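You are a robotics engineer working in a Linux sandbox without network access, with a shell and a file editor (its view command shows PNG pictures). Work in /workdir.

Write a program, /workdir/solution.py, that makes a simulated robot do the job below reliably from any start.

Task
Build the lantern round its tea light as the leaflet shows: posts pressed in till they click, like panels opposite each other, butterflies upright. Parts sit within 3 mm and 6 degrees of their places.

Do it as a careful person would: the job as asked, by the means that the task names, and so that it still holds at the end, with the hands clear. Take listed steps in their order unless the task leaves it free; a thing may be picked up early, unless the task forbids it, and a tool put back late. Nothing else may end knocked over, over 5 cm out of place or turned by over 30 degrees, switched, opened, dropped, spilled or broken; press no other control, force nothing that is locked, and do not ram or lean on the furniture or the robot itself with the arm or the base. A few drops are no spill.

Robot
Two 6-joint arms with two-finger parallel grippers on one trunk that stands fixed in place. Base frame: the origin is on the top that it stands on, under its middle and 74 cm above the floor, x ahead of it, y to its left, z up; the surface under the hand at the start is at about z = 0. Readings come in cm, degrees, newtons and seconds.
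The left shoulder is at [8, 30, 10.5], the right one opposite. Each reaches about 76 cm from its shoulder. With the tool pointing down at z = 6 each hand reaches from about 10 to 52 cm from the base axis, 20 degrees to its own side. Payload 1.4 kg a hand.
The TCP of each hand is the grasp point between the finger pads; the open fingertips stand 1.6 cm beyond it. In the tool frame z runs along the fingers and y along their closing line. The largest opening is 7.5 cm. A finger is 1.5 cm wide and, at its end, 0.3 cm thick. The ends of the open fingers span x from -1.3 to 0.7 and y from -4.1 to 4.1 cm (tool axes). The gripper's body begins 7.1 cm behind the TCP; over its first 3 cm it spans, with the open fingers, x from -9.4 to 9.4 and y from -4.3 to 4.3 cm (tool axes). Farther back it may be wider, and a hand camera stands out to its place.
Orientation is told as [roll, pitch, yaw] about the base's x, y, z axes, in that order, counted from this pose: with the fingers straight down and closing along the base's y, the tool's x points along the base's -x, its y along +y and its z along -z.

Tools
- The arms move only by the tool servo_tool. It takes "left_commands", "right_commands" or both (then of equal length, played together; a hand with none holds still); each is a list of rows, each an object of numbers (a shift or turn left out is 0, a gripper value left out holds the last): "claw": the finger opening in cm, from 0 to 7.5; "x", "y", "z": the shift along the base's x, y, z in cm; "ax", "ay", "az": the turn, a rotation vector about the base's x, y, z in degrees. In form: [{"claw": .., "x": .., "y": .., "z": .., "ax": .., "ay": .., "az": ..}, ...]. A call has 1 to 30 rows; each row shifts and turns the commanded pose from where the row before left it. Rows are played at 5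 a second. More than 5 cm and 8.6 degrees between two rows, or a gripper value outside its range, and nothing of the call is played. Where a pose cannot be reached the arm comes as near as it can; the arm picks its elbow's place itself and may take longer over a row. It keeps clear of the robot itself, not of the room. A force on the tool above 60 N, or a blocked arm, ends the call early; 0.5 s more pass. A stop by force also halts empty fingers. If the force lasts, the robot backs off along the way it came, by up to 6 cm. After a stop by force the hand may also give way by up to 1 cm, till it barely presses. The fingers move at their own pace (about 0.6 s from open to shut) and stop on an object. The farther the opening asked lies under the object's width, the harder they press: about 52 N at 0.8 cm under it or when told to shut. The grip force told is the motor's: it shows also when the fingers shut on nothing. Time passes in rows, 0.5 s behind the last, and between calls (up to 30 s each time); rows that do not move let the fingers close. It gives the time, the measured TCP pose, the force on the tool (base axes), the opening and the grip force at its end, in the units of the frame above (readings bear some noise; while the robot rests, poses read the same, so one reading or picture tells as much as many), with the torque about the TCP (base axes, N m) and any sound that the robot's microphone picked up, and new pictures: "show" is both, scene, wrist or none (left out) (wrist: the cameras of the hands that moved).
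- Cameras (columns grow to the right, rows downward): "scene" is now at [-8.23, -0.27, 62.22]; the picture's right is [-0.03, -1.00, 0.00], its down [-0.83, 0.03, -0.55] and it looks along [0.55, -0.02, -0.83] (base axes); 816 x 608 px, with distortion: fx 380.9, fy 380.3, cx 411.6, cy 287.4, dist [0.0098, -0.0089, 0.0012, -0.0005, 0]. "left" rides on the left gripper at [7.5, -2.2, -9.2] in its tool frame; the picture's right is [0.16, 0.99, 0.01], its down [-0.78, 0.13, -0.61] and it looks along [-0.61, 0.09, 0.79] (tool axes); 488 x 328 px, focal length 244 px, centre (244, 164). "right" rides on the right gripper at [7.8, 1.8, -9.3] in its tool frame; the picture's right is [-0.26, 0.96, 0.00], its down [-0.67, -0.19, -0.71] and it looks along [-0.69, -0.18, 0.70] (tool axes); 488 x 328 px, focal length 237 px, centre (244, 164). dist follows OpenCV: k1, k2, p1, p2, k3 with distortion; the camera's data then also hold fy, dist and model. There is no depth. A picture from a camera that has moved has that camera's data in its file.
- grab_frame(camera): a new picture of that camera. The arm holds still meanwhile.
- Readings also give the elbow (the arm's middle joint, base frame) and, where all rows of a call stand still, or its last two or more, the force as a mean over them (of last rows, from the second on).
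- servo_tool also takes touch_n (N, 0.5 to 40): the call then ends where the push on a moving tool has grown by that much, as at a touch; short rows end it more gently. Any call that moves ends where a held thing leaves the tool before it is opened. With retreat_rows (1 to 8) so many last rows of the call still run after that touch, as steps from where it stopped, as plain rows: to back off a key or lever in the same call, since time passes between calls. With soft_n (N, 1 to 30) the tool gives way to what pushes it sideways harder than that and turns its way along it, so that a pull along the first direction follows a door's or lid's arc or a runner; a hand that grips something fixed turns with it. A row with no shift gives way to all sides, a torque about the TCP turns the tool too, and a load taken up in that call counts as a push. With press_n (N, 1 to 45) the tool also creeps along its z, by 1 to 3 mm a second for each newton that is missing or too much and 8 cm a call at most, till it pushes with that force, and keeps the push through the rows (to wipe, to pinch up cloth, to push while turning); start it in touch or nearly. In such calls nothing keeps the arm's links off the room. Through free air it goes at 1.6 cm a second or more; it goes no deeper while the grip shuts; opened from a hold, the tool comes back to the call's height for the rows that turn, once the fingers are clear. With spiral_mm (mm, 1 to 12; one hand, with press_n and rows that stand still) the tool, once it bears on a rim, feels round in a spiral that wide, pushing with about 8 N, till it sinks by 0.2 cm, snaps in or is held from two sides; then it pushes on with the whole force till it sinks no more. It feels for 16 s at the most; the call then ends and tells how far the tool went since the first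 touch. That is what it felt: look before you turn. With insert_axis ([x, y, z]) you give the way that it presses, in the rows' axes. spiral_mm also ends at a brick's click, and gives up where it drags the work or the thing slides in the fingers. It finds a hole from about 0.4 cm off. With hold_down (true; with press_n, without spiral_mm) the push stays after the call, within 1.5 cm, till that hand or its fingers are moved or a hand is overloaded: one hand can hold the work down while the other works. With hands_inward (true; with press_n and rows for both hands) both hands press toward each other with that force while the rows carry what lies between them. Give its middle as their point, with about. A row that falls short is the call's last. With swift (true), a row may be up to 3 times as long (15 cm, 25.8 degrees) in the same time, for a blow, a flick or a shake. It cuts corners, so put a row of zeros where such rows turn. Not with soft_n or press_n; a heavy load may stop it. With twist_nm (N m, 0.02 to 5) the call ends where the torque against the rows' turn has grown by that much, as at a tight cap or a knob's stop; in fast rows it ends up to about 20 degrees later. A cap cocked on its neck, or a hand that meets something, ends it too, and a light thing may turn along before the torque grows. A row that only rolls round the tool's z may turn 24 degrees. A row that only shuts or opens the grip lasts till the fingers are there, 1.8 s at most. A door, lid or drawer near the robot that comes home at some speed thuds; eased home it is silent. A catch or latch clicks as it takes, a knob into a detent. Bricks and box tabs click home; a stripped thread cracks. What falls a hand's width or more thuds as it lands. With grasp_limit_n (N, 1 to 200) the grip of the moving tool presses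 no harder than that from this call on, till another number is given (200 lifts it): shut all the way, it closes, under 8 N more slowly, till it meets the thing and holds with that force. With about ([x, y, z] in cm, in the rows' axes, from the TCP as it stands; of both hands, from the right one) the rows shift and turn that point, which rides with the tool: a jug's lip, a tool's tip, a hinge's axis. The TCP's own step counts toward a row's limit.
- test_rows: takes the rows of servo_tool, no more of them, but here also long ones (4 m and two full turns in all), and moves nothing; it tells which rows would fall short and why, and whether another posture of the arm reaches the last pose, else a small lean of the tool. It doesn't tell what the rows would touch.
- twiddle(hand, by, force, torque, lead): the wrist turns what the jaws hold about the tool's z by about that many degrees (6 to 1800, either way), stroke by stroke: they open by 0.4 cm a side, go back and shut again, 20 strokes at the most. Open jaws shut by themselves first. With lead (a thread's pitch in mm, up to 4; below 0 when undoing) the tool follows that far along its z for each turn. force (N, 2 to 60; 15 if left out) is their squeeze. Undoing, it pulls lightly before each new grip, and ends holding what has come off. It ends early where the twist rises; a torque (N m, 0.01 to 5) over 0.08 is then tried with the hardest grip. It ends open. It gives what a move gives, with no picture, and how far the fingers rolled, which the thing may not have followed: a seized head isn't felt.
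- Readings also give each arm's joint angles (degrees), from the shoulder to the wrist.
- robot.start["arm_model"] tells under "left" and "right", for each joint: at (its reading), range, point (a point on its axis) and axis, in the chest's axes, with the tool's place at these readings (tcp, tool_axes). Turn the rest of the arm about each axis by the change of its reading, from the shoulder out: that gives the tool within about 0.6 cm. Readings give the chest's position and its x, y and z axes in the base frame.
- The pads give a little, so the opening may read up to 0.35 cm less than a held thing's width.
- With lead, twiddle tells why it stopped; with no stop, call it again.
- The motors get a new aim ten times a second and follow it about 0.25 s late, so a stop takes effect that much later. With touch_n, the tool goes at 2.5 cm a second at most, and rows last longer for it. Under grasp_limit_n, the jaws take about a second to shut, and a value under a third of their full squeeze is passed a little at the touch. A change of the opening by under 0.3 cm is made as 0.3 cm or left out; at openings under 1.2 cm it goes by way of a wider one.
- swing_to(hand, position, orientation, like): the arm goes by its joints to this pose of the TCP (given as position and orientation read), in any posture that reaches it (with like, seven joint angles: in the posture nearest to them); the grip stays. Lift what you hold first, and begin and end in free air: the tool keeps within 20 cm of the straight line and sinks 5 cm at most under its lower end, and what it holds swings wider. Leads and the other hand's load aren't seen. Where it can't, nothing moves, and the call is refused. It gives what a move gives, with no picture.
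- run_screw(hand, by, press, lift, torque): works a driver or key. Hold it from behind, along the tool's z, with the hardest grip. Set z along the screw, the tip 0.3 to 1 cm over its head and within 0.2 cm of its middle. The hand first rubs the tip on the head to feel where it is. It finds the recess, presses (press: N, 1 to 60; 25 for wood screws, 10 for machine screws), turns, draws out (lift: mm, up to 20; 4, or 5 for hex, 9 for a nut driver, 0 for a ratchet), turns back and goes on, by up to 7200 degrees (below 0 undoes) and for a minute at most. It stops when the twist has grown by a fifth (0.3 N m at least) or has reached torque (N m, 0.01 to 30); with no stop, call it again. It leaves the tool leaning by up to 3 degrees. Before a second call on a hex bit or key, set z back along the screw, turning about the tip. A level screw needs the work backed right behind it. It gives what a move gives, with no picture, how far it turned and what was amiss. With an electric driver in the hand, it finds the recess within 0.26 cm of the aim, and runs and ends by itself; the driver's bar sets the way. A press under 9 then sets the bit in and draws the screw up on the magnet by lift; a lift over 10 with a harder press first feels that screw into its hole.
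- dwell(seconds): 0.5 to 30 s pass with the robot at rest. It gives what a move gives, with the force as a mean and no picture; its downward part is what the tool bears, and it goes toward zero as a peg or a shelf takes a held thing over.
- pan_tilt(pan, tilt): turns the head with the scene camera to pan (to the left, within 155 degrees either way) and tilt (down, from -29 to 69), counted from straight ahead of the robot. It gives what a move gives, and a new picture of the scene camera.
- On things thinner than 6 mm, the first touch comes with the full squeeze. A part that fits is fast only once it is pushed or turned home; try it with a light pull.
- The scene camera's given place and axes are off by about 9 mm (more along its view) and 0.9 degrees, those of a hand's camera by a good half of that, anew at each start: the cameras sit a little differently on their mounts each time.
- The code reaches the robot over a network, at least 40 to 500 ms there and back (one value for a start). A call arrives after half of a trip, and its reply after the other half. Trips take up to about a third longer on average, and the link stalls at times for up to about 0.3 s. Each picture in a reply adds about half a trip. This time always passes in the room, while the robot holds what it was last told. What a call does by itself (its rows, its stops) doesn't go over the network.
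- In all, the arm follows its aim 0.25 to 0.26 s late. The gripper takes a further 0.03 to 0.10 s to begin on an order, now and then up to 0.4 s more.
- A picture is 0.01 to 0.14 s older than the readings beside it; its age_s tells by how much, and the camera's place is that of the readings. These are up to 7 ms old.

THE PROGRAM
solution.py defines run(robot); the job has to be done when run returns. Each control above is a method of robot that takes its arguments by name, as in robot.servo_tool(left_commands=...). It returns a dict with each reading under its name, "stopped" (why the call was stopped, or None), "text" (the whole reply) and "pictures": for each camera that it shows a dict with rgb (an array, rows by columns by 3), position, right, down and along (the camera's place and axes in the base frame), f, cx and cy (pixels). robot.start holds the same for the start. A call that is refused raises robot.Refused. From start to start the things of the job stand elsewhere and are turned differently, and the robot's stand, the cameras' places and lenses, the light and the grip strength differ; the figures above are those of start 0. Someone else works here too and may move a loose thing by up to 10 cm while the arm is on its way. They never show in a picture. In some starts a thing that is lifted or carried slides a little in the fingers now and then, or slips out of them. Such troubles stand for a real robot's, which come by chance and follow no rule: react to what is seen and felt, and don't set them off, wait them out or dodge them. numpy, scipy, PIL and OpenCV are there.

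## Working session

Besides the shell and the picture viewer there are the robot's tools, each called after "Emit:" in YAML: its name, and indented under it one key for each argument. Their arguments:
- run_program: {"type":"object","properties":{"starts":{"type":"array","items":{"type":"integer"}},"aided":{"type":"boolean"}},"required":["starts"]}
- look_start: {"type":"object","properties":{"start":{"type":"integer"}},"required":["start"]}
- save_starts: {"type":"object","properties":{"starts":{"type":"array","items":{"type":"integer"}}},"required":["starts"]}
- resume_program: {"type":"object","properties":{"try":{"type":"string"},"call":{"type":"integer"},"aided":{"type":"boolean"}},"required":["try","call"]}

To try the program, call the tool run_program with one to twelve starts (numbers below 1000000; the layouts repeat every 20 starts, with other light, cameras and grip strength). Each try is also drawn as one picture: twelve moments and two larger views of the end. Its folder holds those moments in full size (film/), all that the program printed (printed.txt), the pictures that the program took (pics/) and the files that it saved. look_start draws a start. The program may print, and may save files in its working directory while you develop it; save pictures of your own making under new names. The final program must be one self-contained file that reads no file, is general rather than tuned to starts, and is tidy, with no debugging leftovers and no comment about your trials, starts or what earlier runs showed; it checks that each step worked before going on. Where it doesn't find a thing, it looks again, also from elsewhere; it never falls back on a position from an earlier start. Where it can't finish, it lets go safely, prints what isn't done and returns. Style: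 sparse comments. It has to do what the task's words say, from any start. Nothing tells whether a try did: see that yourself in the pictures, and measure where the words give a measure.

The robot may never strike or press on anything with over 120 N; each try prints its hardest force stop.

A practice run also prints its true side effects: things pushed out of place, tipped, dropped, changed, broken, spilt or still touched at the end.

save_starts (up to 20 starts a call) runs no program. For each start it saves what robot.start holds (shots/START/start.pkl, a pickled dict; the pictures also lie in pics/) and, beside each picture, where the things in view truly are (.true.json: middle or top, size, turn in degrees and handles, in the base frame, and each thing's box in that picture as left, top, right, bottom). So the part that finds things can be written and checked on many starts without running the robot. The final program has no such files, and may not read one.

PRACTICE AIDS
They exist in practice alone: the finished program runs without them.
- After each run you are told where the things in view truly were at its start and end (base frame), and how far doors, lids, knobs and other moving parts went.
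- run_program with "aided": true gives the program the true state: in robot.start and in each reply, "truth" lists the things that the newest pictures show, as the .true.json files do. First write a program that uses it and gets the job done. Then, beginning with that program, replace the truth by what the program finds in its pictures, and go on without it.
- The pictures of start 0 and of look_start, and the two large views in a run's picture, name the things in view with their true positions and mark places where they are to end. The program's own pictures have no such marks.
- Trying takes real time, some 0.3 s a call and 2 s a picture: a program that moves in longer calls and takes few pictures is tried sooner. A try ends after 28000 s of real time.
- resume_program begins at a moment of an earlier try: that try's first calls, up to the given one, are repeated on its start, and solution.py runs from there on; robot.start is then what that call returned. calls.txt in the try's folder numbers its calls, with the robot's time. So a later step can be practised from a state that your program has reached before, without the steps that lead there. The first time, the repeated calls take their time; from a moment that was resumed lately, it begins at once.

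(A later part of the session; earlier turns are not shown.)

```bash
cd /workdir && cat src/kin.py src/fit.py src/arm.py
```

```text
"""Builds the tea-light lantern: tea light, four posts, two teal panels, two purple panels, roof.

The cutting mat's grid tells where each camera truly is, and edge models of the parts are fitted to the pictures.
Lengths are in cm and angles in degrees; poses are 4 x 4 matrices, with z = 0 on the mat.
"""

import re
from functools import lru_cache
from itertools import islice, product

import cv2
import numpy as np
from scipy.spatial.transform import Rotation

# ---------------------------------------------------------------- geometry

X, Y, Z = np.eye(3)
DOWN = np.diag([-1.0, 1.0, -1.0])
SIDE = {"left": 1, "right": -1}
LOW = np.array([-148.0, -88, 2, -88, 2, -118])
HIGH = np.array([173.0, 118, 175, 88, 178, 118])
LINKS = np.array([[2, 0, 0], [0, 0, 26.4], [-6, 0, 24.5], [0, 0, 7.4], [0, 0, 0], [4.4, 0, 16.63]])


def first(option):
    return option[0]


def norm(v):
    return np.linalg.norm(v, axis=-1)


def unit(v):
    v = np.asarray(v, float)
    return v / np.maximum(norm(v), 1e-12)[..., None]


def wrap(a, period=360.0):
    return (a + period / 2) % period - period / 2


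def rot(v):
    return cv2.Rodrigues(np.radians(np.asarray(v, float)))[0]


def rotvec(R):
    return Rotation.from_matrix(R).as_rotvec(degrees=True)


def pose(R, p):
    T = np.eye(4)
    T[:3, :3], T[:3, 3] = R, p
    return T


def shift(p):
    return pose(np.eye(3), p)


def upright(p, yaw):
    return pose(rot(Z * yaw), p)


def turned(yaw):
    return upright(0, yaw)


def inv(T):
    return pose(T[:3, :3].T, -T[:3, :3].T @ T[:3, 3])


def apply(T, points):
    return np.asarray(points, float) @ T[:3, :3].T + T[:3, 3]


def nudge(T, d):
    return pose(rot(d[3:6]) @ T[:3, :3], T[:3, 3] + d[:3])


def gap(A, B):
    """The shift and turn that nudge B to A."""
    return np.r_[A[:3, 3] - B[:3, 3], rotvec(A[:3, :3] @ B[:3, :3].T)]


def heading(T):
    return np.degrees(np.arctan2(T[1, 0], T[0, 0]))


def tool_pose(p, yaw, lean):
    return pose(rot(Z * yaw) @ rot(-Y * lean) @ DOWN, p)


def block(middle, half):
    return np.array(list(product((-1, 1), repeat=3))) * half + middle


def box_points(half, step):
    axes = [np.linspace(-h, h, int(np.ceil(2 * h / step)) + 1) for h in half]
    return np.stack(np.meshgrid(*axes), -1).reshape(-1, 3)


def clearance(points, boxes):
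    """How far each point is from the nearest box; a box is a pose with half sizes."""
    least = np.full(len(points), 99.0)
    for T, half in boxes:
        d = np.abs(apply(inv(T), points)) - half
        least = np.minimum(least, norm(np.maximum(d, 0)) + np.minimum(d.max(1), 0))
    return least


def chain(side, q):
    """Joint places, joint axes and the tool's pose."""
    axes = (-side * Z, Y, Y, Y, -side * X, -side * Z)
    R, p = np.eye(3), np.array([6.0, 30.0 * side, 10.5])
    places, turns = [], []
    for axis, angle, link in zip(axes, q - np.array([0, 0, 0, 0, 90, 0]), LINKS):
        places.append(p)
        turns.append(R @ axis)
        R = R @ rot(axis * angle)
        p = p + R @ link
    return np.array(places), np.array(turns), pose(R, p)


def forward(side, q):
    return chain(side, q)[2]


def jacobian(side, q):
    places, turns, T = chain(side, q)
    return np.vstack([np.radians(np.cross(turns, T[:3, 3] - places)).T, turns.T])


def inverse(side, T):
    """Joint angles with the elbow up, or None beyond the arm's length."""
    w = apply(T, -LINKS[5]) - [6.0, 30.0 * side, 10.5]
    swing = np.degrees(np.arctan2(w[1], w[0]))
    R = rot(-Z * swing) @ T[:3, :3]
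    pitch = np.degrees(np.arctan2(R[0, 2], R[2, 2])) % 360
    R = rot(-Y * pitch) @ R
    tilt = np.degrees(np.arctan2(-R[1, 2], R[2, 2]))
    roll = np.degrees(np.arctan2(-R[0, 1], R[0, 0]))
    out = np.hypot(w[0], w[1]) - 2 - 7.4 * np.sin(np.radians(pitch))
    up = w[2] - 7.4 * np.cos(np.radians(pitch))
    upper, fore = norm(LINKS[1]), norm(LINKS[2])
    c = (out ** 2 + up ** 2 - upper ** 2 - fore ** 2) / (2 * upper * fore)
    if abs(c) > 0.985:
        return None
    bend = np.arccos(c)
    shoulder = np.degrees(np.arctan2(out, up) - np.arctan2(fore * np.sin(bend), upper + fore * c))
    elbow = np.degrees(bend + np.arctan2(6, 24.5))
    return np.array([-side * swing, shoulder, elbow, pitch - shoulder - elbow, 90 - side * tilt, -side * roll])


def joint_room(q):
    return -99.0 if q is None else float(np.minimum(q - LOW, HIGH - q).min())


# ---------------------------------------------------------------- fitting edge models

CORNERS = np.array([[1.0, 1, 0], [-1, 1, 0], [-1, -1, 0], [1, -1, 0]])


def outline(points, sign=1):
    """Edges round a face, each as: one end, the other end, a point on its brighter side."""
    a = np.asarray(points, float)
    b = np.roll(a, -1, 0)
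    return np.stack([a, b, (a + b) / 2 + sign * 0.1 * unit(a.mean(0) - (a + b) / 2)], 1)


def circle(radius, z, count=16):
    a = np.arange(count) * 2 * np.pi / count
    return np.stack([radius * np.cos(a), radius * np.sin(a), np.full(count, z)], 1)


def silhouette(eye, corners):
    """The edges that bound a convex body as the eye sees it, each with the body's middle as third point."""
    middle = corners.mean(0)
    rays = (corners - eye) @ np.linalg.svd([middle - eye])[2].T
    ring = corners[cv2.convexHull(np.float32(rays[:, 1:] / rays[:, :1]), returnPoints=False).ravel()]
    return np.stack([ring, np.roll(ring, -1, 0), np.broadcast_to(middle, ring.shape)], 1)


def behind(eye, points, boxes):
    """Which points a box hides from the eye."""
    hidden = np.zeros(len(points), bool)
    for T, half in boxes:
        e, p = apply(inv(T), eye), apply(inv(T), points)
        d = np.where(np.abs(p - e) < 1e-9, 1e-9, p - e)
        a, b = (-np.asarray(half) - e) / d, (np.asarray(half) - e) / d
        enter, leave = np.minimum(a, b).max(1), np.maximum(a, b).min(1)
        hidden |= (enter < leave) & (enter < 0.998) & (leave > 0)
    return hidden


class Sight:
    """The edges of a model (a function of its parameters) as one view should show them."""

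    CONTRAST = 6.0

    def __init__(self, view, edges, image, boxes=None):
        self.view, self.edges, self.image, self.boxes = view, edges, image, boxes

    def points(self, x):
        edges = self.edges(x)[self.edge]
        return edges[:, 0] + self.along[:, None] * (edges[:, 1] - edges[:, 0])

    def lay(self, x):
        view = self.view
        ends = view.project(self.edges(x))
        counts = np.clip(np.round(norm(ends[:, 1] - ends[:, 0]) / 2.0 - 0.5), 1, 40).astype(int)
        self.edge = np.repeat(np.arange(len(ends)), counts)
        self.along = np.concatenate([(np.arange(n) + 1) / (n + 1) for n in counts])
        normal = unit(ends[:, 1] - ends[:, 0])[:, ::-1] * [1, -1]
        normal *= np.where(((ends[:, 2] - ends[:, 0]) * normal).sum(1) < 0, -1, 1)[:, None]
        points = self.points(x)
        uv = view.project(points)
        keep = view.shows(points)
        if self.boxes:
            keep &= ~behind(view.eye, points, self.boxes(x))
        self.edge, self.along, self.uv = self.edge[keep], self.along[keep], uv[keep]
        self.normal = normal[self.edge]

    def slopes(self, uv, normal):
        d = sample(self.image, uv + 0.7 * normal) - sample(self.image, uv - 0.7 * normal)
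        return d if self.image.ndim == 2 else norm(d)

    def support(self, x):
        s = self.slopes(self.view.project(self.points(x)), self.normal)
        return s / (np.abs(s) + 2 * self.CONTRAST)

    def match(self, x, reach):
        self.lay(x)
        steps = np.arange(-np.ceil(2 * reach) - 1, np.ceil(2 * reach) + 2) / 2
        normal = self.normal[:, None]
        s = self.slopes(self.uv[:, None] + steps[:, None] * normal, normal)
        before, here, after = s[:, :-2], s[:, 1:-1], s[:, 2:]
        peaks = (here >= before) & (here > after) & (here > self.CONTRAST)
        score = peaks * np.sqrt(np.abs(here)) * np.exp(-0.5 * (steps[1:-1] / reach) ** 2)
        at = np.arange(len(s)), np.argmax(score, 1)
        fine = 0.25 * (after - before)[at] / np.maximum((2 * here - before - after)[at], 1e-6)
        self.found = self.uv + (steps[1:-1][at[1]] + np.clip(fine, -0.5, 0.5))[:, None] * self.normal
        self.weight = peaks[at] * np.abs(here[at]) / (np.abs(here[at]) + self.CONTRAST)

    def misses(self, x):
        return ((self.view.project(self.points(x)) - self.found) * self.normal).sum(1)


class Fit:
    """Draws a model's edges onto those in the pictures; x is held to its start by the given spread."""

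    def __init__(self, sights, start, spread, reaches):
        x = start = np.array(start, float)
        n = len(x)
        hold = np.r_[spread, [0.4] * len(sights)] ** -2.0
        bleed = np.zeros(len(sights))
        for reach in reaches:
            rows, misses = [], []
            for k, s in enumerate(sights):
                s.match(x, reach)
                r = s.misses(x)
                J = np.zeros((len(r), len(hold)))
                for i in range(n):
                    J[:, i] = (s.misses(x + 1e-3 * np.eye(n)[i]) - r) / 1e-3
                J[:, n + k] = s.image.ndim == 2
                rows.append(J)
                misses.append(r)
            J, r0 = np.vstack(rows), np.concatenate(misses)
            weight = np.concatenate([s.weight for s in sights])
            step = np.r_[np.zeros(n), bleed]
            for width in (0.8, 0.6, 0.45, 0.35):
                r = r0 + J @ step
                w = 3 * weight / (1 + (r / (width * reach)) ** 2) ** 2
                H = (J.T * w) @ J + np.diag(hold)
                step -= np.linalg.solve(H, (J.T * w) @ r + hold * (step + np.r_[x - start, 0 * bleed]))
            x, bleed = x + step[:n], step[n:]
        good = (weight > 0) & (np.abs(r0 + J @ step) < 0.8)
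        self.x, self.cover = x, np.linalg.inv(H)[:n, :n]
        self.count, self.share = int(good.sum()), good.sum() / (len(good) + 3)


def best_fit(fits):
    return max(fits, key=lambda fit: fit.share)


# ---------------------------------------------------------------- moving an arm

MAST = [([0, 0, 0], [5.7, 5.7, 4]), ([0, 0, 0], [4, 4, 11]), ([-8, 0, 30], [10, 4, 36])]


class Failed(Exception):
    """A step that did not work."""


@lru_cache(None)
def hand_points(*openings):
    points = []
    for z in (1.6, 1.0, 0.4, -0.3, -1.1, -2, -3, -4.2, -5.6):
        back = -0.45 - 0.87 * (1.6 - z)
        thick = np.interp(z, [-5, -1.24, 1.6], [2.3, 0.73, 0.28])
        points += [[x, s * (opening / 2 + y), z] for x in np.linspace(back, 0.55, 2 + int(-back))
                   for y in (0, thick) for s in (1, -1) for opening in openings]
    return np.vstack([points, box_points([9.4, 4.3, 0], 1.5) - Z * 7.1,
                      box_points([10.2, 5, 1.2], 3.5) + [0.8, 0, -11.3]])


class Arm:
    """Drives one arm by its joints, allowing for their friction."""

    DRAG = np.array([0.35, 0.75, 0.9, 0.7, 0.7, 0.7])
    BREAKAWAY = np.array([1.2, 1.7, 1.9, 1.2, 1.0, 1.3])
    YIELD = np.array([0.45, 0.8, 0.8, 0.45, 0.45, 0.45])
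    STIFFNESS = np.array([80.0, 80, 80, 10, 10, 10])
    SUBSETS = (np.arange(1, 64)[:, None] >> np.arange(6)) % 2 > 0

    def __init__(self, robot, hand, mat):
        self.robot, self.hand, self.side, self.mat = robot, hand, SIDE[hand], mat
        read = read_pose(robot.start, hand)
        self.lens = View(robot.grab_frame(camera=hand)["pictures"][hand])
        self.model = Calibration(self.side, inv(read) @ self.lens.told)
        self.q = self.aim = inverse(self.side, read)
        self.lead = np.outer([-1, 1], self.DRAG)
        self.breakaway = np.outer([1, 1], self.BREAKAWAY)
        self.claw = 7.5
        self.load = np.zeros((0, 3))
        self.offers = None
        self.adrift = True
        self.refused = []
        self.heard = ""
        self.note(robot.start)

    @property
    def tool(self):
        return self.model.tool(self.q)

    @property
    def parking(self):
        return self.model.stand @ tool_pose([26, 44 * self.side, 17], 30 * self.side, 12)

    @property
    def parked(self):
        return self.model.joints(self.parking)

    @property
    def mast(self):
        return [(self.model.stand @ shift(at), half) for at, half in MAST]

    @property
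    def clicked(self):
        return "snap" in self.heard or "click" in self.heard

    @property
    def slack(self):
        """The command that leaves every joint where it is."""
        return self.q + self.lead.mean(0)

    def bearing(self, point):
        return np.degrees(np.arctan2(point[1] - 30 * self.side, point[0] - 6))

    def rates(self, point, q=None):
        """How a point of the tool moves and turns with each joint."""
        q = self.q if q is None else q
        return (carry(self.model.tool(q)[:3, :3] @ point) @ np.kron(np.eye(2), self.model.stand[:3, :3])
                @ jacobian(self.side, q + self.model.x[:6]))

    def frames(self, points, margin):
        """Whether points given in the tool's frame fall within the hand camera's picture."""
        self.lens.T = self.model.mount
        return self.lens.inside(self.lens.project(points), margin).all()

    def note(self, reply, way=()):
        q = inverse(self.side, read_pose(reply, self.hand))
        q = np.delete(reply[self.hand + "_joint angles"], 2) if q is None else q
        for step in np.diff([self.q, *way[:-1], q], axis=0):
            self.model.moved(step)
        self.q, self.reply = q, reply
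        self.opening = reply[self.hand + "_opening"]
        self.force = np.array(reply.get(self.hand + "_mean force", reply[self.hand + "_force"]))
        self.heard += reply["text"].lower()

    def play(self, aims, way=(), **options):
        """Plays joint commands, a row each (more where one is too long); tells whether all ran."""
        rows, steps = [], []
        for a, b in zip([self.aim, *aims], aims):
            g = gap(forward(self.side, b), forward(self.side, a))
            n = int(max(norm(g[:3]) / 4.5, norm(g[3:]) / 8)) + 1
            between = np.linspace(a, b, n + 1)
            for p, q in zip(between, between[1:]):
                g = gap(forward(self.side, q), forward(self.side, p))
                rows.append(dict(zip(("x", "y", "z", "ax", "ay", "az", "claw"), map(float, [*g, self.claw]))))
                steps.append(q)
        for k in range(0, len(rows), 30):
            reply = self.robot.servo_tool(**{self.hand + "_commands": rows[k:k + 30]}, **options)
            short = re.search(r"out of reach.*?row (\d+)", reply["text"])
            if reply["stopped"] or short:
                trace("STOP", reply["stopped"], short and reply["text"][short.start():][:170])
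                self.note(reply)
                self.aim = self.q if reply["stopped"] else [self.aim, *steps[k:]][int(short[1]) - 1]
                self.refused += [self.q] * bool(short)
                self.adrift = True
                return False
            self.aim = steps[k:k + 30][-1]
        self.note(reply, way)
        return True

    def follow(self, way):
        """Goes through the joint angles, each joint's command leading by what its friction takes."""
        way = np.array(way)
        speed = np.diff([self.q, *way], axis=0)
        sense = np.clip(speed / 0.05, -1, 1) * (np.ptp([self.q, *way], axis=0) > 0.25)
        aims = way + self.lead.mean(0) + sense * np.diff(self.lead, axis=0)[0] / 2
        if not self.play([*aims, aims[-1]], way):
            return False
        last = speed[-4:]
        for j in np.nonzero((np.abs(last.sum(0)) > 1.5) & (np.abs(sense[-4:].mean(0)) > 0.99))[0]:
            k = int(last[-1, j] > 0)
            self.lead[k, j] += 0.3 * np.clip(self.aim[j] - self.q[j] - self.lead[k, j], -0.5, 0.5)
        return True

    def anchor(self):
        """Makes the robot's own command known again; for free air only."""
        T = forward(self.side, self.aim)
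        angles = Rotation.from_matrix(T[:3, :3] @ DOWN).as_euler("xyz", degrees=True)
        self.note(self.robot.swing_to(hand=self.hand, position=T[:3, 3].tolist(), orientation=angles.tolist(),
                                      like=np.insert(self.aim, 2, 0).tolist()))
        self.adrift = False

    def room(self, q, boxes, openings=(), laden=True):
        """The least distance between the boxes and the arm with its load."""
        places, _, T = chain(self.side, q + self.model.x[:6])
        hand = np.vstack([hand_points(*openings or [round(max(self.opening, self.claw), 1)])] + [self.load] * laden)
        points = apply(T, hand)
        limbs = np.vstack([np.linspace(places[2], places[3], 7), places[4], apply(T, [-4.4, 0, -12.5])])
        far = clearance(apply(self.model.stand, np.vstack([points, limbs])), boxes)
        far[len(points):] -= 4.5
        trunk = np.vstack([np.linspace(places[1], places[2], 12)[:-2], places[0] - Z * 3, places[0] - Z * 8])
        body, camera = points[hand[:, 0] < 1.5], apply(T, self.model.told_mount[:3, 3] + [0.3, 0, -2.8])
        return min(far.min(), norm(body[:, None] - trunk).min() - 5.7, norm(camera - trunk).min() - 6.9)

    def boxes(self, q=None, opening=None):
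        q, half = self.q if q is None else q, (self.opening if opening is None else opening) / 2
        places, turns, T = chain(self.side, q + self.model.offsets(q))
        boxes = [(T @ shift([0.5, 0, -10]), [10, 4.5, 3]), (T @ shift([-4.4, 0, -15]), [3.5, 3.5, 5]),
                 (T @ pose(rot(Y * 41), [-2.7, 0, -3.3]), [1.5, half + 0.8, 5.2]),
                 (T @ shift([-1.5, 0, -4.8]), [2.1, half + 2.3, 2.4]), (shift(places[0] - Z * 3), [4.3, 4.3, 7.5])]
        for a, b in zip(places[1:4], places[2:5]):
            axes = np.array([unit(b - a), turns[1], np.cross(unit(b - a), turns[1])]).T
            boxes.append((pose(axes, (a + b) / 2), [norm(b - a) / 2 + 3, 4, 5]))
        return [(self.model.stand @ T, np.add(half, 0.5)) for T, half in boxes]

    def spaced(self, stops):
        way = []
        for a, b in zip(stops, stops[1:]):
            g = np.abs(jacobian(self.side, (a + b) / 2) @ (b - a))
            n = int(max(norm(g[:3]) / 2.0, norm(g[3:]) / 6, np.abs(b - a).max() / 6)) + 1
            way += list(np.linspace(a, b, n + 1)[1:])
        return way

    def route(self, goal, boxes):
        """The shortest of some raised and drawn-in ways that keeps clear of the boxes."""
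        ends = [self.room(q, boxes) for q in (self.q, goal)]
        tips = [forward(self.side, q)[:3, 3] for q in (self.q, goal)]
        lifts = [[0, -up - back, 1.2 * back, min(up, 18) * bool(len(self.load)) - 0.3 * back, 0, 0]
                 for up in (0, 6, 13, 22, 34) for back in (0, 12, 25, -15)]
        raised = [np.minimum(q + np.array(lifts), np.maximum(q, HIGH - 2.5)) for q in (self.q, goal)]
        ways = [[self.q, a, b, goal] for a, b in product(*raised)]
        ways.sort(key=lambda w: np.abs(np.diff(w, axis=0))[:, 1:3].sum() + norm(w[1] - w[0]) + norm(w[3] - w[2]))
        best = (-99.0, None)
        for stops in ways:
            if min(map(joint_room, stops[1:3])) < min(2, joint_room(self.q), joint_room(goal)):
                continue
            way, worst = self.spaced([q for q, p in zip(stops, [None] + stops) if p is None or norm(q - p) > 0]), 0.0
            for q in way:
                tip = forward(self.side, q)[:3, 3]
                need = min(2.0, *(end - 0.3 + 0.1 * norm(tip - p) for end, p in zip(ends, tips)))
                worst = min(worst, self.room(q, boxes) - need)
                if worst < best[0]:
                    break
            if worst >= 0:
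                return way
            best = max(best, (worst, way), key=first)
        if best[0] < -1.0:
            raise Failed(f"the {self.hand} arm has no clear way")
        return best[1]

    def reach(self, T):
        q = None if T is None else self.model.joints(T)
        if joint_room(q) < 0.5:
            raise Failed(f"a pose is out of the {self.hand} arm's reach")
        return q

    def travel(self, T, boxes):
        if self.adrift:
            self.anchor()
        goal = self.reach(T)
        way = [self.q] + self.route(goal, boxes)
        easing = [goal + (way[-2] - goal) * share for share in (0.45, 0.15, 0)]
        if not self.follow(way[1:-1] + easing):
            raise Failed(f"the {self.hand} arm was stopped on its way")

    def line(self, T, step=0.6):
        start = self.tool
        g = gap(T, start)
        n = int(max(norm(g[:3]) / step, norm(g[3:]) / 3)) + 2
        drift = self.q - self.reach(start) if joint_room(self.q) > 1 else 0
        return self.follow([self.reach(nudge(start, g * k / n)) + drift for k in range(1, n + 1)])

    def tap(self, dq):
        """Moves joints by a fraction of a degree, with a brief push that just breaks them loose."""
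        before, rest, at = self.q, self.slack, ((dq > 0).astype(int), np.arange(6))
        dq = np.clip(dq, -0.8, 0.8)
        push = np.sign(dq) * self.breakaway[at] + dq / self.YIELD
        if not self.play([rest, rest + push, rest + dq, rest + dq]):
            return False
        went = (self.q - before) * np.sign(dq)
        short = np.where(went < 0.025, np.abs(dq) + 0.08, np.abs(dq) - went) * (dq != 0)
        self.breakaway[at] = np.clip(self.breakaway[at] + 0.5 * short / self.YIELD, 0.4, 3.0)
        return True

    def trim(self, T, point, leeway):
        """Taps till the tool's point is as at T, within the leeway (3 shifts, 3 turns)."""
        def expected_miss(dq):
            scatter = 0.08 * self.YIELD * (dq != 0) + 0.15 * np.abs(dq)
            return np.sum((miss - J @ dq) ** 2) + np.sum((J * scatter) ** 2)

        for _ in range(14):
            miss = gap(T @ shift(point), self.tool @ shift(point)) / leeway
            J = self.rates(point) / np.array(leeway)[:, None]
            plans = [np.linalg.solve((J * s).T @ (J * s) + 0.3 * np.eye(6), (J * s).T @ miss) for s in self.SUBSETS]
            if np.abs(miss).max() < 1 or not self.tap(min(plans, key=expected_miss)):
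                return

    def nod(self, angles):
        """Moves the shoulder alone, so that friction holds the other joints exactly where they are."""
        rest = self.slack
        return self.play([rest + np.eye(6)[1] * angle for angle in angles])

    def beyond(self, q, point, force):
        """The command with which the tool's point, held up at q, pushes straight down with that force."""
        torque = -np.degrees(self.rates(point, q)[2]) / 100 * force
        return q + self.lead.mean(0) + np.degrees(torque / self.STIFFNESS)

    def hampered(self, T, point):
        """How far a hard push at T would take the command beyond what the robot allows."""
        aim = self.beyond(self.model.joints(T), point, 48)
        return max(0, 0.5 - self.room(aim, self.mast, [1], False), -joint_room(aim) / 3)

    def bear(self, q, point, force):
        aim = np.clip(q - self.q + self.beyond(self.q, point, force), LOW + 0.3, HIGH - 0.3)
        done = self.play([*np.linspace(self.aim, aim, 4)[1:], aim, aim])
        trace_push(self, force)
        return done

    def relax(self):
        self.play(list(np.linspace(self.aim, self.slack, 4)[1:]))

    def grip(self, opening, force=200):
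        self.claw = opening
        self.play([self.slack] * 7, grasp_limit_n=force)

    def look(self, landmark=None):
        self.play([self.slack], show="wrist")
        view = View(self.reply["pictures"][self.hand])
        if not self.model.ready and not len(self.load):
            self.model.see_fingers(view, self.opening)
        view.T, view.tool = self.model.mount, np.eye(4)
        view.hidden = hand_mask(view, self.opening)
        self.model.place(view, self.q, self.mat, landmark)
        trace_view(self, view)
        return view
```

```bash
cd /workdir && cat src/view.py src/calib.py src/dev.py src/drop2.py build.sh ed.py lint.py
```

```text
# ---------------------------------------------------------------- pictures

PITCH = 2.0


def blur(image, sigma):
    return cv2.GaussianBlur(image, (0, 0), sigma)


def grow(mask, pixels):
    kernel = cv2.getStructuringElement(cv2.MORPH_ELLIPSE, (2 * abs(pixels) + 1,) * 2)
    return (cv2.dilate if pixels > 0 else cv2.erode)(mask.astype(np.uint8), kernel) > 0


def sample(image, uv):
    flat = np.nan_to_num(uv.reshape(-1, 2)).astype(np.float32)
    n = len(flat)
    flat = np.vstack([flat, np.zeros((-n % 256 + 256, 2), np.float32)]).reshape(-1, 256, 2)
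    out = cv2.remap(image, flat, None, cv2.INTER_LINEAR, borderMode=cv2.BORDER_REPLICATE)
    return out.reshape((-1,) + image.shape[2:])[:n].reshape(uv.shape[:-1] + image.shape[2:])


class View:
    """A picture with its camera's pose T (axes: right, down, along)."""

    def __init__(self, picture):
        self.rgb = np.ascontiguousarray(picture["rgb"])
        self.h, self.w = self.rgb.shape[:2]
        self.f = picture["f"]
        self.K = np.array([[self.f, 0, picture["cx"] - 0.5],
                           [0, picture.get("fy", self.f), picture["cy"] - 0.5], [0, 0, 1]])
        self.dist = np.array(picture.get("dist", np.zeros(5)), float)
        u, _, vt = np.linalg.svd(np.array([picture[k] for k in ("right", "down", "along")]).T)
        self.told = pose(u @ vt, picture["position"])
        self.T = self.tool = self.told
        self.located = True
        self.log = np.log(self.rgb.astype(np.float32) + 10)
        soft = blur(self.log, 0.8)
        self.colour = blur(self.rgb.astype(np.float32), 0.6)
        self.pale = self.colour @ np.float32([0.55, 0, 0.45])
        self.blue = self.colour @ np.float32([0, 0, 1])
        self.wood = self.colour @ np.float32([1, -0.3, -0.7])
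        self.teal = self.colour @ np.float32([-1.3, 0.5, 0.5])
        self.purple = self.colour @ np.float32([0.35, -1.15, 0.65])
        self.dyed = np.maximum(self.teal, self.purple)
        self.hidden = np.zeros((self.h, self.w), np.float32)
        self.light = soft.mean(2)
        self.tint = np.dstack([soft[..., 1] - soft[..., 0], soft[..., 1] - soft[..., 2]])
        self.grey = -100 * norm(self.tint)

    @property
    def eye(self):
        return self.T[:3, 3]

    def project(self, points):
        c = (points - self.eye) @ self.T[:3, :3]
        xy = c[..., :2] / np.maximum(c[..., 2:], 0.1)
        if self.dist.any():
            k1, k2, p1, p2, k3 = self.dist
            x, y = np.clip(xy[..., 0], -2, 2), np.clip(xy[..., 1], -2, 2)
            r = np.minimum(x * x + y * y, 3)
            xy = xy * (1 + r * (k1 + r * (k2 + r * k3)))[..., None] + np.stack(
                [2 * p1 * x * y + p2 * (r + 2 * x * x), p1 * (r + 2 * y * y) + 2 * p2 * x * y], -1)
        return xy * self.K[[0, 1], [0, 1]] + self.K[:2, 2]

    def bearings(self, uv):
        uv = np.asarray(uv, float)
        xy = cv2.undistortPoints(uv.reshape(-1, 1, 2), self.K, self.dist).reshape(uv.shape)
        return unit(np.concatenate([xy, np.ones_like(xy[..., :1])], -1))

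    def on_mat(self, uv):
        d = self.bearings(uv) @ self.T[:3, :3].T
        return self.eye - d * self.eye[2] / np.minimum(d[..., 2:], -1e-3)

    def inside(self, uv, margin=2):
        return ((uv >= margin) & (uv <= np.array([self.w, self.h]) - 1 - margin)).all(-1)

    def cover(self, boxes):
        """Blanks out what the boxes hide."""
        for T, half in boxes:
            corners = np.clip(self.project(apply(T, block(0, half))), -9999, 9999)
            cv2.fillConvexPoly(self.hidden, cv2.convexHull(corners.round().astype(np.int32)), 1)

    def shows(self, points):
        uv = self.project(points)
        clear = (sample(self.hidden, uv) < 0.5) | (apply(inv(self.tool), points)[..., 0] > 0.6)
        return clear & self.inside(uv, 3) & ((points - self.eye) @ self.T[:3, 2] > 1)


def mat_mask(view):
    """The pixels that have the commonest greenish tint of the bench."""
    tint = blur(view.tint, 1.2)
    v, u = np.mgrid[0:view.h:4, 0:view.w:4]
    near = norm(view.on_mat(np.dstack([u, v])) - [25, 0, 0]) < 32
    green = near & (tint[v, u, 0] > 0.08) & (tint[v, u, 0] < 0.95) & (view.light[v, u] > np.log(62))
    if green.sum() < 100:
        return np.zeros((view.h, view.w), bool)
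    counts, ea, eb = np.histogram2d(*tint[v, u][green].T, bins=100, range=[[-1.5, 1.5]] * 2)
    i, j = np.unravel_index(np.argmax(blur(counts, 1.0)), counts.shape)
    commonest = np.array([ea[i], eb[j]]) + 0.015
    return norm(tint - commonest) < 0.09 + 0.1 * commonest[0]


def thin_lines(view, mask):
    """Points on the thin bright lines within the mask, and the lines' directions there."""
    image = blur(view.log.mean(2), 0.9)
    gx, gy, xx, yy, xy = (cv2.Sobel(image, cv2.CV_32F, *order) / scale for order, scale in
                          (((1, 0), 8), ((0, 1), 8), ((2, 0), 4), ((0, 2), 4), ((1, 1), 4)))
    sine, cosine = -2 * blur(xy, 1.5), blur(yy - xx, 1.5)
    angle = 0.5 * np.arctan2(sine, cosine)
    nx, ny = np.cos(angle), np.sin(angle)
    curve = -(xx * nx * nx + 2 * xy * nx * ny + yy * ny * ny)
    step = (gx * nx + gy * ny) / np.maximum(curve, 1e-6)
    ridge = grow(mask, -2) & (curve > 0.003) & (curve < 0.09) & (np.abs(step) < 0.55)
    ridge = np.pad(ridge[2:-2, 2:-2], 2)
    if ridge.sum() < 150:
        return np.zeros((2, 0, 2))
    strength = np.hypot(sine, cosine) * curve
    v, u = np.nonzero(ridge & (strength > np.percentile(strength[ridge], 35)))
    n = np.stack([nx[v, u], ny[v, u]], 1)
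    uv, along = np.stack([u, v], 1) + n * step[v, u, None], n[:, ::-1] * [1, -1]
    # Unlike grain, a line goes on to either side.
    bends = sample(np.dstack([xx, 2 * xy, yy]), uv + np.multiply.outer([-7, -4, 4, 7], along)).mean(0)
    lasting = -(bends * n[:, [0, 0, 1]] * n[:, [0, 1, 1]]).sum(1) > 0.3 * curve[v, u]
    return uv[lasting], along[lasting]


class Grid:
    """The lines of the cutting mat in one picture; they tell where its camera truly is."""

    def __init__(self, view):
        self.view = view
        self.rays = self.normals = np.zeros((0, 3))
        uv, along = thin_lines(view, mat_mask(view))
        if len(uv) >= 100:
            self.rays = view.bearings(uv)
            self.normals = unit(np.cross(self.rays, view.bearings(uv + along)))
            some = self.rays[::10]
            self.plainest = some[np.argmax((some @ self.rays.T > 0.985).sum(1) * (some @ view.T[2, :3]) ** 4)]

    def crossings(self, T, within):
        """Where the lines' points lie on the mat, within so many degrees of its plainest patch."""
        d, n = self.rays @ T[:3, :3].T, np.abs(self.normals @ T[:2, :3].T)
        keep = (d[:, 2] < -0.35) & (n.min(1) < 0.25 * n.max(1))
        keep &= self.rays @ self.plainest > np.cos(np.radians(within))
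        d, axis = d[keep], np.argmax(n[keep], 1)
        far = -T[2, 3] / d[:, 2]
        return d, axis, far, T[axis, 3] + far * d[np.arange(len(d)), axis]

    def lock(self, T, stretch, turns=(0.0,), within=180):
        """The height, heading and phase near T at which the lines fall in step."""
        best = (-1.0, T)
        scales = np.exp(np.arange(-stretch, stretch, 0.006))
        for turn in turns:
            R = rot(Z * turn) @ T[:3, :3]
            d, axis, _, u = self.crossings(pose(R, [0, 0, T[2, 3]]), within)
            every = max(1, len(u) // 2000)
            d, axis, u = d[::every], axis[::every], u[::every]
            waves = np.exp(2j * np.pi / PITCH * np.outer(scales, u)) * d[:, 2] ** 2
            sums = np.stack([waves[:, axis == k].sum(1) for k in (0, 1)], 1)
            k = np.argmax(np.abs(sums).sum(1))
            if np.abs(sums[k]).sum() > best[0]:
                xy = T[:2, 3] + wrap(-np.angle(sums[k]) * PITCH / (2 * np.pi) - T[:2, 3], PITCH)
                best = (np.abs(sums[k]).sum(), pose(R, np.r_[xy, T[2, 3] * scales[k]]))
        return best[1]

    def refine(self, T, within=180):
        """The pose that puts the lines on the lattice, its information and the share that fits."""
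        for width in (2.5, 2.0, 1.5, 1.2, 1.0, 0.8, 0.6, 0.5, 0.5):
            d, axis, far, u = self.crossings(T, within)
            m = np.eye(3)[axis]
            m[:, 2] = -d[np.arange(len(d)), axis] / d[:, 2]
            pixels = self.view.f / (far * norm(m))
            r = wrap(u, PITCH) * pixels
            J = np.hstack([m, np.radians(far[:, None] * np.cross(d, m))]) * pixels[:, None]
            w = np.exp(-0.5 * (r / np.minimum(width, 0.17 * PITCH * pixels)) ** 2) * (PITCH * pixels > 5)
            H = (J.T * w) @ J
            T = nudge(T, np.linalg.solve(H + np.eye(6), -(J.T * w) @ r))
        wide = PITCH * pixels > 5
        hits = (np.abs(r) < 0.6) - 1.2 / (PITCH * pixels)
        share = min(hits[wide & (axis == k)].sum() / ((wide & (axis == k)).sum() + 60) for k in (0, 1))
        return T, H, share

    def locate(self, T):
        """The camera's pose in the mat's frame, begun from T, with its information; or None."""
        if not len(self.rays):
            return None
        found = self.refine(self.lock(T, 0.04))
        if found[2] < 0.6:
            other = [self.lock(T, 0.16, range(-10, 11, 2), 10)]
            for within in (10, 14, 20, 30, 180):
                other = self.refine(other[0], within)
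            found = max(found, other, key=lambda f: f[2])
        found[0][:2, 3] = T[:2, 3] + wrap(found[0][:2, 3] - T[:2, 3], PITCH)
        return found if found[2] > 0.45 else None

    def heading(self):
        n = self.normals @ self.view.T[:3, :3].T
        return np.degrees(np.angle(np.exp(4j * np.arctan2(n[:, 1], n[:, 0])).sum())) / 4


# ---------------------------------------------------------------- where an arm truly is


def read_pose(reply, hand):
    R = Rotation.from_euler("xyz", reply[hand + "_orientation"], degrees=True).as_matrix()
    return pose(R @ DOWN, reply[hand + "_position"])


def carry(arm):
    """How a small shift and turn look from a point that lies arm away."""
    A = np.eye(6)
    A[:3, 3:] = np.radians(np.cross(np.eye(3), arm)).T
    return A


def finger_edges(opening):
    edges = []
    for s in (1, -1):
        tip, knee, root, nail, heel, back = np.array(
            [[0.51, 0.28, 1.53], [0.587, 0.734, -1.24], [0.59, 2.313, -5], [0.51, 0, 1.53],
             [-0.85, 0.02, 1.14], [-4.46, 0.21, -3]]) * [1, s, 1] + Y * s * opening / 2
        edges += [[tip, knee, tip + Y * s], [knee, root, knee + Y * s], [nail, tip, tip + Z]]
        edges += [[heel, back, heel - Y * s]] * (opening > 2.5)
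    return np.array(edges)


def hand_mask(view, opening):
    mask = np.zeros((view.h, view.w), np.uint8)
    blade = np.array([[0.55, 0, 1.6], [0.55, 0.3, 1.6], [-0.5, 0, 1.6],
                      [0.6, 0.75, -1.2], [-7.5, 0.4, -7], [0.6, 0, -7]])
    heel = np.array([[0.6, 0.75, -1.2], [0.6, 2.4, -5], [0.7, 2.7, -7.2], [0.6, 0, -7], [0.6, 0, -1.2]])
    parts = [part * [1, s, 1] + Y * s * opening / 2 for part in (blade, heel) for s in (1, -1)]
    for part in parts + [[[0.9, y, z] for y in (-6.5, 6.5) for z in (-6.7, -12)]]:
        cv2.fillConvexPoly(mask, cv2.convexHull(view.project(apply(view.tool, part)).round().astype(np.int32)), 1)
    return grow(mask, 2).astype(np.float32)


class Calibration:
    """Joint offsets, camera mount, stand and wrist sag, filtered from the hand camera's true poses."""

    SPREAD = np.r_[1.5, 0.6, 0.7, 3, 3, 3, [0.6] * 3, [0.4] * 3, 2.5, 2.5, 1, 0.3, 0.6, 1.5, 0.012, 0.012]
    SLOP = np.array([0.1, 0.05, 0.05, 0.1, 0.1, 0.08])

    def __init__(self, side, mount):
        self.side, self.told_mount = side, mount
        self.x = np.r_[np.zeros(16), -0.9, 0, 0.035, 0.05]
        self.P = np.diag(self.SPREAD ** 2)
        self.play, self.backlash = np.zeros(6), np.array([0.14, 0.05, 0.03, 0.03, 0.08, 0.08])
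        self.last_q, self.last_flank, self.leftover = np.zeros((3, 6))
        self.fixes = 0

    @property
    def ready(self):
        return self.fixes >= 4

    @property
    def mount(self):
        return nudge(self.told_mount, self.x[6:12])

    @property
    def stand(self):
        return pose(rot(self.x[15:18]), self.x[12:15])

    def see_fingers(self, view, opening):
        """Learns the camera's mount from the fingers' outline."""
        kept, view.T = view.T, np.eye(4)
        grey = view.colour.mean(2)
        x = self.x[6:12].copy()

        def edges(m):
            return apply(inv(nudge(self.told_mount, m)), finger_edges(opening))

        rough = Sight(view, edges, blur(np.minimum(grey, 115), 2.0))
        rough.lay(x)
        steps = np.mgrid[-10:11, -10:11, -10:11].reshape(3, -1).T * 0.17
        uv = view.project(rough.points(x)[::2] - (steps @ self.told_mount[:3, :3])[:, None])
        x[:3] += steps[np.argmax(rough.slopes(uv, rough.normal[::2]).sum(1))]
        fit = Fit([Sight(view, lambda m: edges(np.r_[m, x[3:]]), grey)], x[:3], [1] * 3, (4, 2))
        fit = Fit([Sight(view, edges, grey)], np.r_[fit.x, x[3:]], [1] * 6, (2, 1.5, 1.5))
        view.T = kept
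        if fit.share < 0.7:
            return
        gain = self.P[:, 6:12] @ np.linalg.inv(self.P[6:12, 6:12] + 4 * fit.cover + np.eye(6) * 0.03 ** 2)
        self.x += gain @ (fit.x - self.x[6:12])
        self.P -= gain @ self.P[6:12]

    def moved(self, dq):
        self.play = np.clip(self.play - dq, -self.backlash, self.backlash)

    def learn_backlash(self, q, surprise):
        flank = self.play / self.backlash
        if norm(q - self.last_q) < 6:
            crossed = flank - self.last_flank
            trace("play", crossed, surprise, self.backlash)
            self.backlash = np.clip(self.backlash + crossed * np.clip(surprise, -0.4, 0.4) / 12, 0.01, 0.3)
            self.play = flank * self.backlash

    def levers(self, q):
        places, turns, T = chain(self.side, q)
        return (turns * np.cross(apply(T, [-3, 0, -11]) - places, -Z)).sum(1)[3:5]

    def offsets(self, q, local=True):
        d = self.x[:6] + self.play
        d[3:5] += self.x[18:] * self.levers(q)
        return d + local * self.leftover * np.exp(-(norm(q - self.last_q) / 40) ** 2)

    def tool(self, q, local=True):
        return self.stand @ forward(self.side, q + self.offsets(q, local))

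    def joints(self, T):
        q = inverse(self.side, inv(self.stand) @ T)
        return None if q is None else q - self.offsets(q - self.x[:6])

    def camera(self, q):
        """The camera's pose and how it changes with the unknowns."""
        tool = self.tool(q, False)
        T = tool @ self.mount
        J = np.zeros((6, 20))
        J[:, :6] = (carry(T[:3, 3] - tool[:3, 3]) @ np.kron(np.eye(2), self.stand[:3, :3])
                    @ jacobian(self.side, q + self.offsets(q, False)))
        J[:, 6:12] = np.kron(np.eye(2), tool[:3, :3])
        J[:, 12:18] = carry(T[:3, 3] - self.x[12:15])
        J[:, 18:] = J[:, 3:5] * self.levers(q)
        return T, J

    def learn(self, q, seen, noise):
        """Takes in a measured pose of the camera, unless it is past belief; tells whether it did."""
        T, J = self.camera(q)
        slop = (J[:, :6] * self.SLOP ** 2) @ J[:, :6].T + np.eye(6) * 0.025 ** 2
        surprise = gap(seen, T) @ np.linalg.solve(J @ self.P @ J.T + slop + noise, gap(seen, T))
        if surprise > 150:
            return False
        doubt = (slop + noise) * max(1.0, surprise / 10) ** 2 * (1 if norm(q - self.last_q) > 10 else 30)
        before = self.x.copy()
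        for _ in range(3):
            gain = self.P @ J.T @ np.linalg.inv(J @ self.P @ J.T + doubt)
            self.x = before + gain @ (gap(seen, T) + J @ (self.x - before))
            T, J = self.camera(q)
        keep = np.eye(20) - gain @ J
        self.P = keep @ self.P @ keep.T + gain @ doubt @ gain.T
        T = nudge(T, slop @ np.linalg.solve(slop + noise, gap(seen, T)))
        true = inverse(self.side, inv(self.stand) @ T @ inv(self.mount))
        if true is not None:
            self.learn_backlash(q, true - q - self.offsets(q))
            self.last_q, self.last_flank = q, self.play / self.backlash
            self.leftover = true - q - self.offsets(q, False)
        self.fixes += 1
        return True

    def place(self, view, q, mat, landmark=None):
        """Gives the view its true pose; the landmark settles which of the grid's cells are in view."""
        view.T, view.located = self.camera(q)[0], False
        found = Grid(view).locate(inv(mat) @ view.T)
        if found:
            view.T = mat @ found[0]
            view.tool = view.T @ inv(self.mount)
            cells = landmark(view) if landmark else np.zeros(3)
            turn = np.kron(np.eye(2), mat[:3, :3])
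            noise = turn @ np.linalg.inv(found[1] + np.eye(6)) @ turn.T
            view.located = cells is not None and self.learn(q, shift(cells) @ view.T, noise)
        view.tool = self.tool(q)
        view.T = view.tool @ self.mount




import pickle,time,traceback
np.set_printoptions(linewidth=250,suppress=True,precision=2)
LOG=[];OUT=[None];PUSH=[];JOB=[None]
def trace(*a):
    if OUT[0]: print(*[round(float(x),2) if isinstance(x,(float,np.floating)) else x for x in a],file=OUT[0],flush=True)
_vi=View.__init__
def _init(self,p): _vi(self,p);self.pic=p
View.__init__=_init
_bi=Bench.__init__
def _binit(self,r): JOB[0]=self;_bi(self,r)
Bench.__init__=_binit
def trace_view(arm,v):
    j=JOB[0];th=[(type(t).__name__,t.name,t.T.copy(),t.k,w.name) for w in j.things for t in (w,*w.parts)]
    o=dict(pic=v.pic,T=v.T,things=th,hold=getattr(j,'hold',None),located=v.located)
    if arm: o.update(hand=arm.hand,mount=arm.model.mount,open=arm.opening,q=arm.q,truth=arm.reply.get('truth'))
    LOG.append(o);trace('view',len(LOG)-1,arm.hand if arm else 'scene',v.located,arm.reply['t'] if arm else '')
def trace_push(arm,f):
    PUSH.append((arm.side,arm.aim,arm.q,arm.force,arm.reply[arm.hand+'_moment'],f))
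    trace('push',f,arm.force,arm.tool[:3,3],[l for l in arm.reply['text'].split('\n') if l.startswith('heard')])
_run=run
def run(robot):
    OUT[0]=open('out.txt','w');t=time.process_time()
    try: _run(robot)
    except Exception: trace(traceback.format_exc());print(traceback.format_exc()[-150:])
    finally: trace('cpu',time.process_time()-t);pickle.dump(LOG,open('log.pkl','wb'));pickle.dump(PUSH,open('push.pkl','wb'))


_insp=Builder.inspect;SEEN={};RNG=[]
WHICH={'tea light':1,'post':2,'teal panel':1,'purple panel':1,'roof':1}
def _inspect(self,arm,part):
    if not RNG: RNG.append(np.random.default_rng(int(abs(self.robot.start['left_position'][0])*1000)))
    L=SEEN.setdefault(part.name,[])
    if part not in L:
        L.append(part)
        if len(L)==WHICH.get(part.name) and (part.name!='tea light' or RNG[0].random()<0.4):
            way=arm.route(arm.reach(self.vantage(arm,apply(self.lantern.T,Z*2.9),part.afar)),self.obstacles(arm))
            n=int(RNG[0].integers(1,len(way)+1));arm.follow(way[:n])
            arm.claw=part.width+1.2;arm.follow((way+way[::-1])[n:n+4]);arm.grip(0)
            trace('DROPPED',part.name,(arm.tool@self.hold@part.foot)[:3,3]);raise Failed('test drop')
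    return _insp(self,arm,part)
Builder.inspect=_inspect
#!/bin/bash
cd /workdir
cat src/{kin,view,calib,fit,things,arm,job}.py > /tmp/all.py
if [ "$1" = final ]; then grep -vE '^\s*trace(_[a-z]+)?\(' /tmp/all.py > solution.py; else cat /tmp/all.py src/dev.py ${1:+src/$1.py} > solution.py; fi
python3 -c "import solution" && wc -l solution.py
def sub(path,*pairs):
    path='/workdir/src/'+path+'.py';s=open(path).read()
    for a,b in pairs:
        assert s.count(a)==1,(path,a,s.count(a))
        s=s.replace(a,b)
    open(path,'w').write(s)

def swap(path,a,b,new):
    path='/workdir/src/'+path+'.py';s=open(path).read()
    i=s.index(a);j=s.index(b,i) if b else len(s)
    open(path,'w').write(s[:i]+new+s[j:])
import ast,collections
src=open('solution.py').read();t=ast.parse(src)
for i,l in enumerate(src.split('\n'),1):
    if len(l)>120: print('long',i,len(l),l.strip()[:70])
loads=collections.Counter();stores={}
for n in ast.walk(t):
    if isinstance(n,ast.Name): (loads.update([n.id]) if isinstance(n.ctx,ast.Load) else stores.setdefault(n.id,n.lineno))
    if isinstance(n,ast.Attribute): (loads.update([n.attr]) if isinstance(n.ctx,ast.Load) else stores.setdefault(n.attr,n.lineno))
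    if isinstance(n,(ast.FunctionDef,ast.ClassDef)): stores.setdefault(n.name,n.lineno)
    if isinstance(n,ast.Constant) and isinstance(n.value,str): loads.update([n.value])
print('never read',[(k,v) for k,v in stores.items() if not loads[k]])
for f in ast.walk(t):
    if isinstance(f,ast.FunctionDef):
        ld={n.id for n in ast.walk(f) if isinstance(n,ast.Name) and isinstance(n.ctx,ast.Load)}
        st={n.id for n in ast.walk(f) if isinstance(n,ast.Name) and isinstance(n.ctx,ast.Store)}|{a.arg for a in f.args.args}
        u=st-ld-{'_','self','eye','view'}
        if u: print('unused in',f.name,u)
calls=collections.defaultdict(list)
for n in ast.walk(t):
    if isinstance(n,ast.Call): calls[getattr(n.func,'attr',getattr(n.func,'id',0))].append(n)
for c in [t]+[c for c in t.body if isinstance(c,ast.ClassDef)]:
  for f in c.body:
    if isinstance(f,ast.FunctionDef) and f.args.defaults:
        args=[a.arg for a in f.args.args if a.arg!='self'];cs=calls[c.name if f.name=='__init__' else f.name]
        for i,a in list(enumerate(args))[-len(f.args.defaults):]:
            if not any(len(c.args)>i or any(k.arg==a for k in c.keywords) for c in cs): print('default never passed',f.name,a)
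```

```bash
cd /workdir && sed -n 278,302p src/job.py; diff <(cat src_v7/job.py) src/job.py && echo same; grep -n "slides\|play\b\|rise\|name\b" src_v7/things.py | head -50
```

```text
            _, arm, turn, grip = plan
            ready = arm.model.fixes >= 4
            self.engage(arm)
            if ready:
                break
        trace("PLAN", part.name, plan[0], arm.hand, grip[:3, 3], np.degrees(np.arcsin(grip[0, 2])))
        part.T = part.T @ turn
        return arm, part, grip

    def approach(self, arm, part, grip):
        """Sets the open fingers round the part, once the hand's camera has seen it there; tells whether they got there."""
        arm.claw = part.opening
        for _ in range(3):
            arm.travel(part.T @ poised(grip), self.obstacles(arm))
            if not part.confirm(arm.look(), self.boxes(part, 0.05)):
                raise Failed(f"the {part.name} is no longer where it was")
            miss = gap(part.T @ poised(grip), arm.tool)
            if norm(miss[:2]) < 0.8 and norm(miss[3:]) < 5:
                break
        arm.trim(part.T @ poised(grip), Z, (0.12, 0.12, 0.3, 1, 1, 1))
        arm.line(part.T @ grip, 0.3)
        arm.look()
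        arm.trim(part.T @ grip, Z, (0.06, 0.06, 0.12, 0.6, 0.6, 0.8))
        trace("at", gap(part.T @ grip, arm.tool))
        if norm(gap(part.T @ grip, arm.tool)[:3]) > 0.5:
8,11d7
< def first(option):
<     return option[0]
< 
< 
18:    name, solids, turns, cell = "", (), (0,), 0.2
99:    name, turns, cell = "leaflet", range(-40, 41, 2), 0.5
111:    name, turns = "base", range(-44, 46, 4)
124:    name, turns, cell = "rack", range(0, 360, 4), 0.3
139:        return super().marks(eye) + [(name, np.array(pairs)) for name, pairs in (("dyed", dyed), ("blue", tops)) if pairs]
153:    It meets its seat's mouth at rise above the seat, is dipped in by dip, and is in once it has sunk by bite.
156:    height = width = opening = rise = dip = bite = 0.0
160:    slides, play = (0.04, 0.04, 0.2, 0.4, 2, 0.5), (0.2, 0.2, 0.2, 0.01, 0.01, 3)
192:        return self.fit([view], T, hiding, self.slides, pivot=self.pad(view, T))
213:        trace("spot", self.name, score, fit.share, fit.count, gap(fit.T, self.T))
239:    name, turns, cell, likely, level = "post", range(0, 90, 9), 0.07, 0.66, POST_LENGTH
241:    height, width, opening, rise, dip, bite, lift = POST_LENGTH, 1.28, 2.8, PEG_LENGTH, 0.45, 0.25, 3.0
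243:    leeway, play, cue = (0.035, 0.035, 0.1, 0.6, 0.6, 0.8), (0.2, 0.2, 0.05, 0.01, 0.01, 3), -Z * 11
282:    solids, slides, doubt = (), (0.05, 0.04, 0.02, 0.4, 0.5, 0.5), 0.2
310:    height, width, opening, rise, dip, bite = 2 * PANEL_HALF[2], 0.2, 2.3, POST_TOP - BASE_TOP, 0.7, 0.5
311:    spread, play = (0.3, 0.3, 0.002, 3, 0.01, 3), (0.04, 0.2, 0.3, 1, 0.3, 2)
318:        self.colour, self.name = colour, colour + " panel"
338:    solids, slides = (), (0.07, 0.04, 0.2, 0.4, 0.3, 0.5)
351:    name, likeness, likely, windows, afar = "tea light", range(0, 360, 6), 0.58, (0.5,), 16
353:    height, width, opening, rise, dip, bite, squeeze = 1.5, 3.6, 5.2, 0.5, 0.4, 0.22, 8
355:    slides, span, level = (0.1, 0.04, 0.1, 0.4, 2, 0.01), 3, 2.5
384:    name, turns, likely, level, windows = "roof", range(0, 90, 6), 0.42, 6.36, (0.15, 0.85)
387:    height, width, opening, rise, dip, bite = 5.36, 1.85, 3.8, 0.74, 0.55, 0.33
390:    leeway, slides, play = (0.04, 0.04, 0.12, 0.5, 0.5, 0.5), (0.2, 0.1, 0.2, 2, 3, 2), spread
421:        self.part, self.name, self.origin = part, "fallen " + part.name, self.T
422:        if part.name == "purple panel":
```

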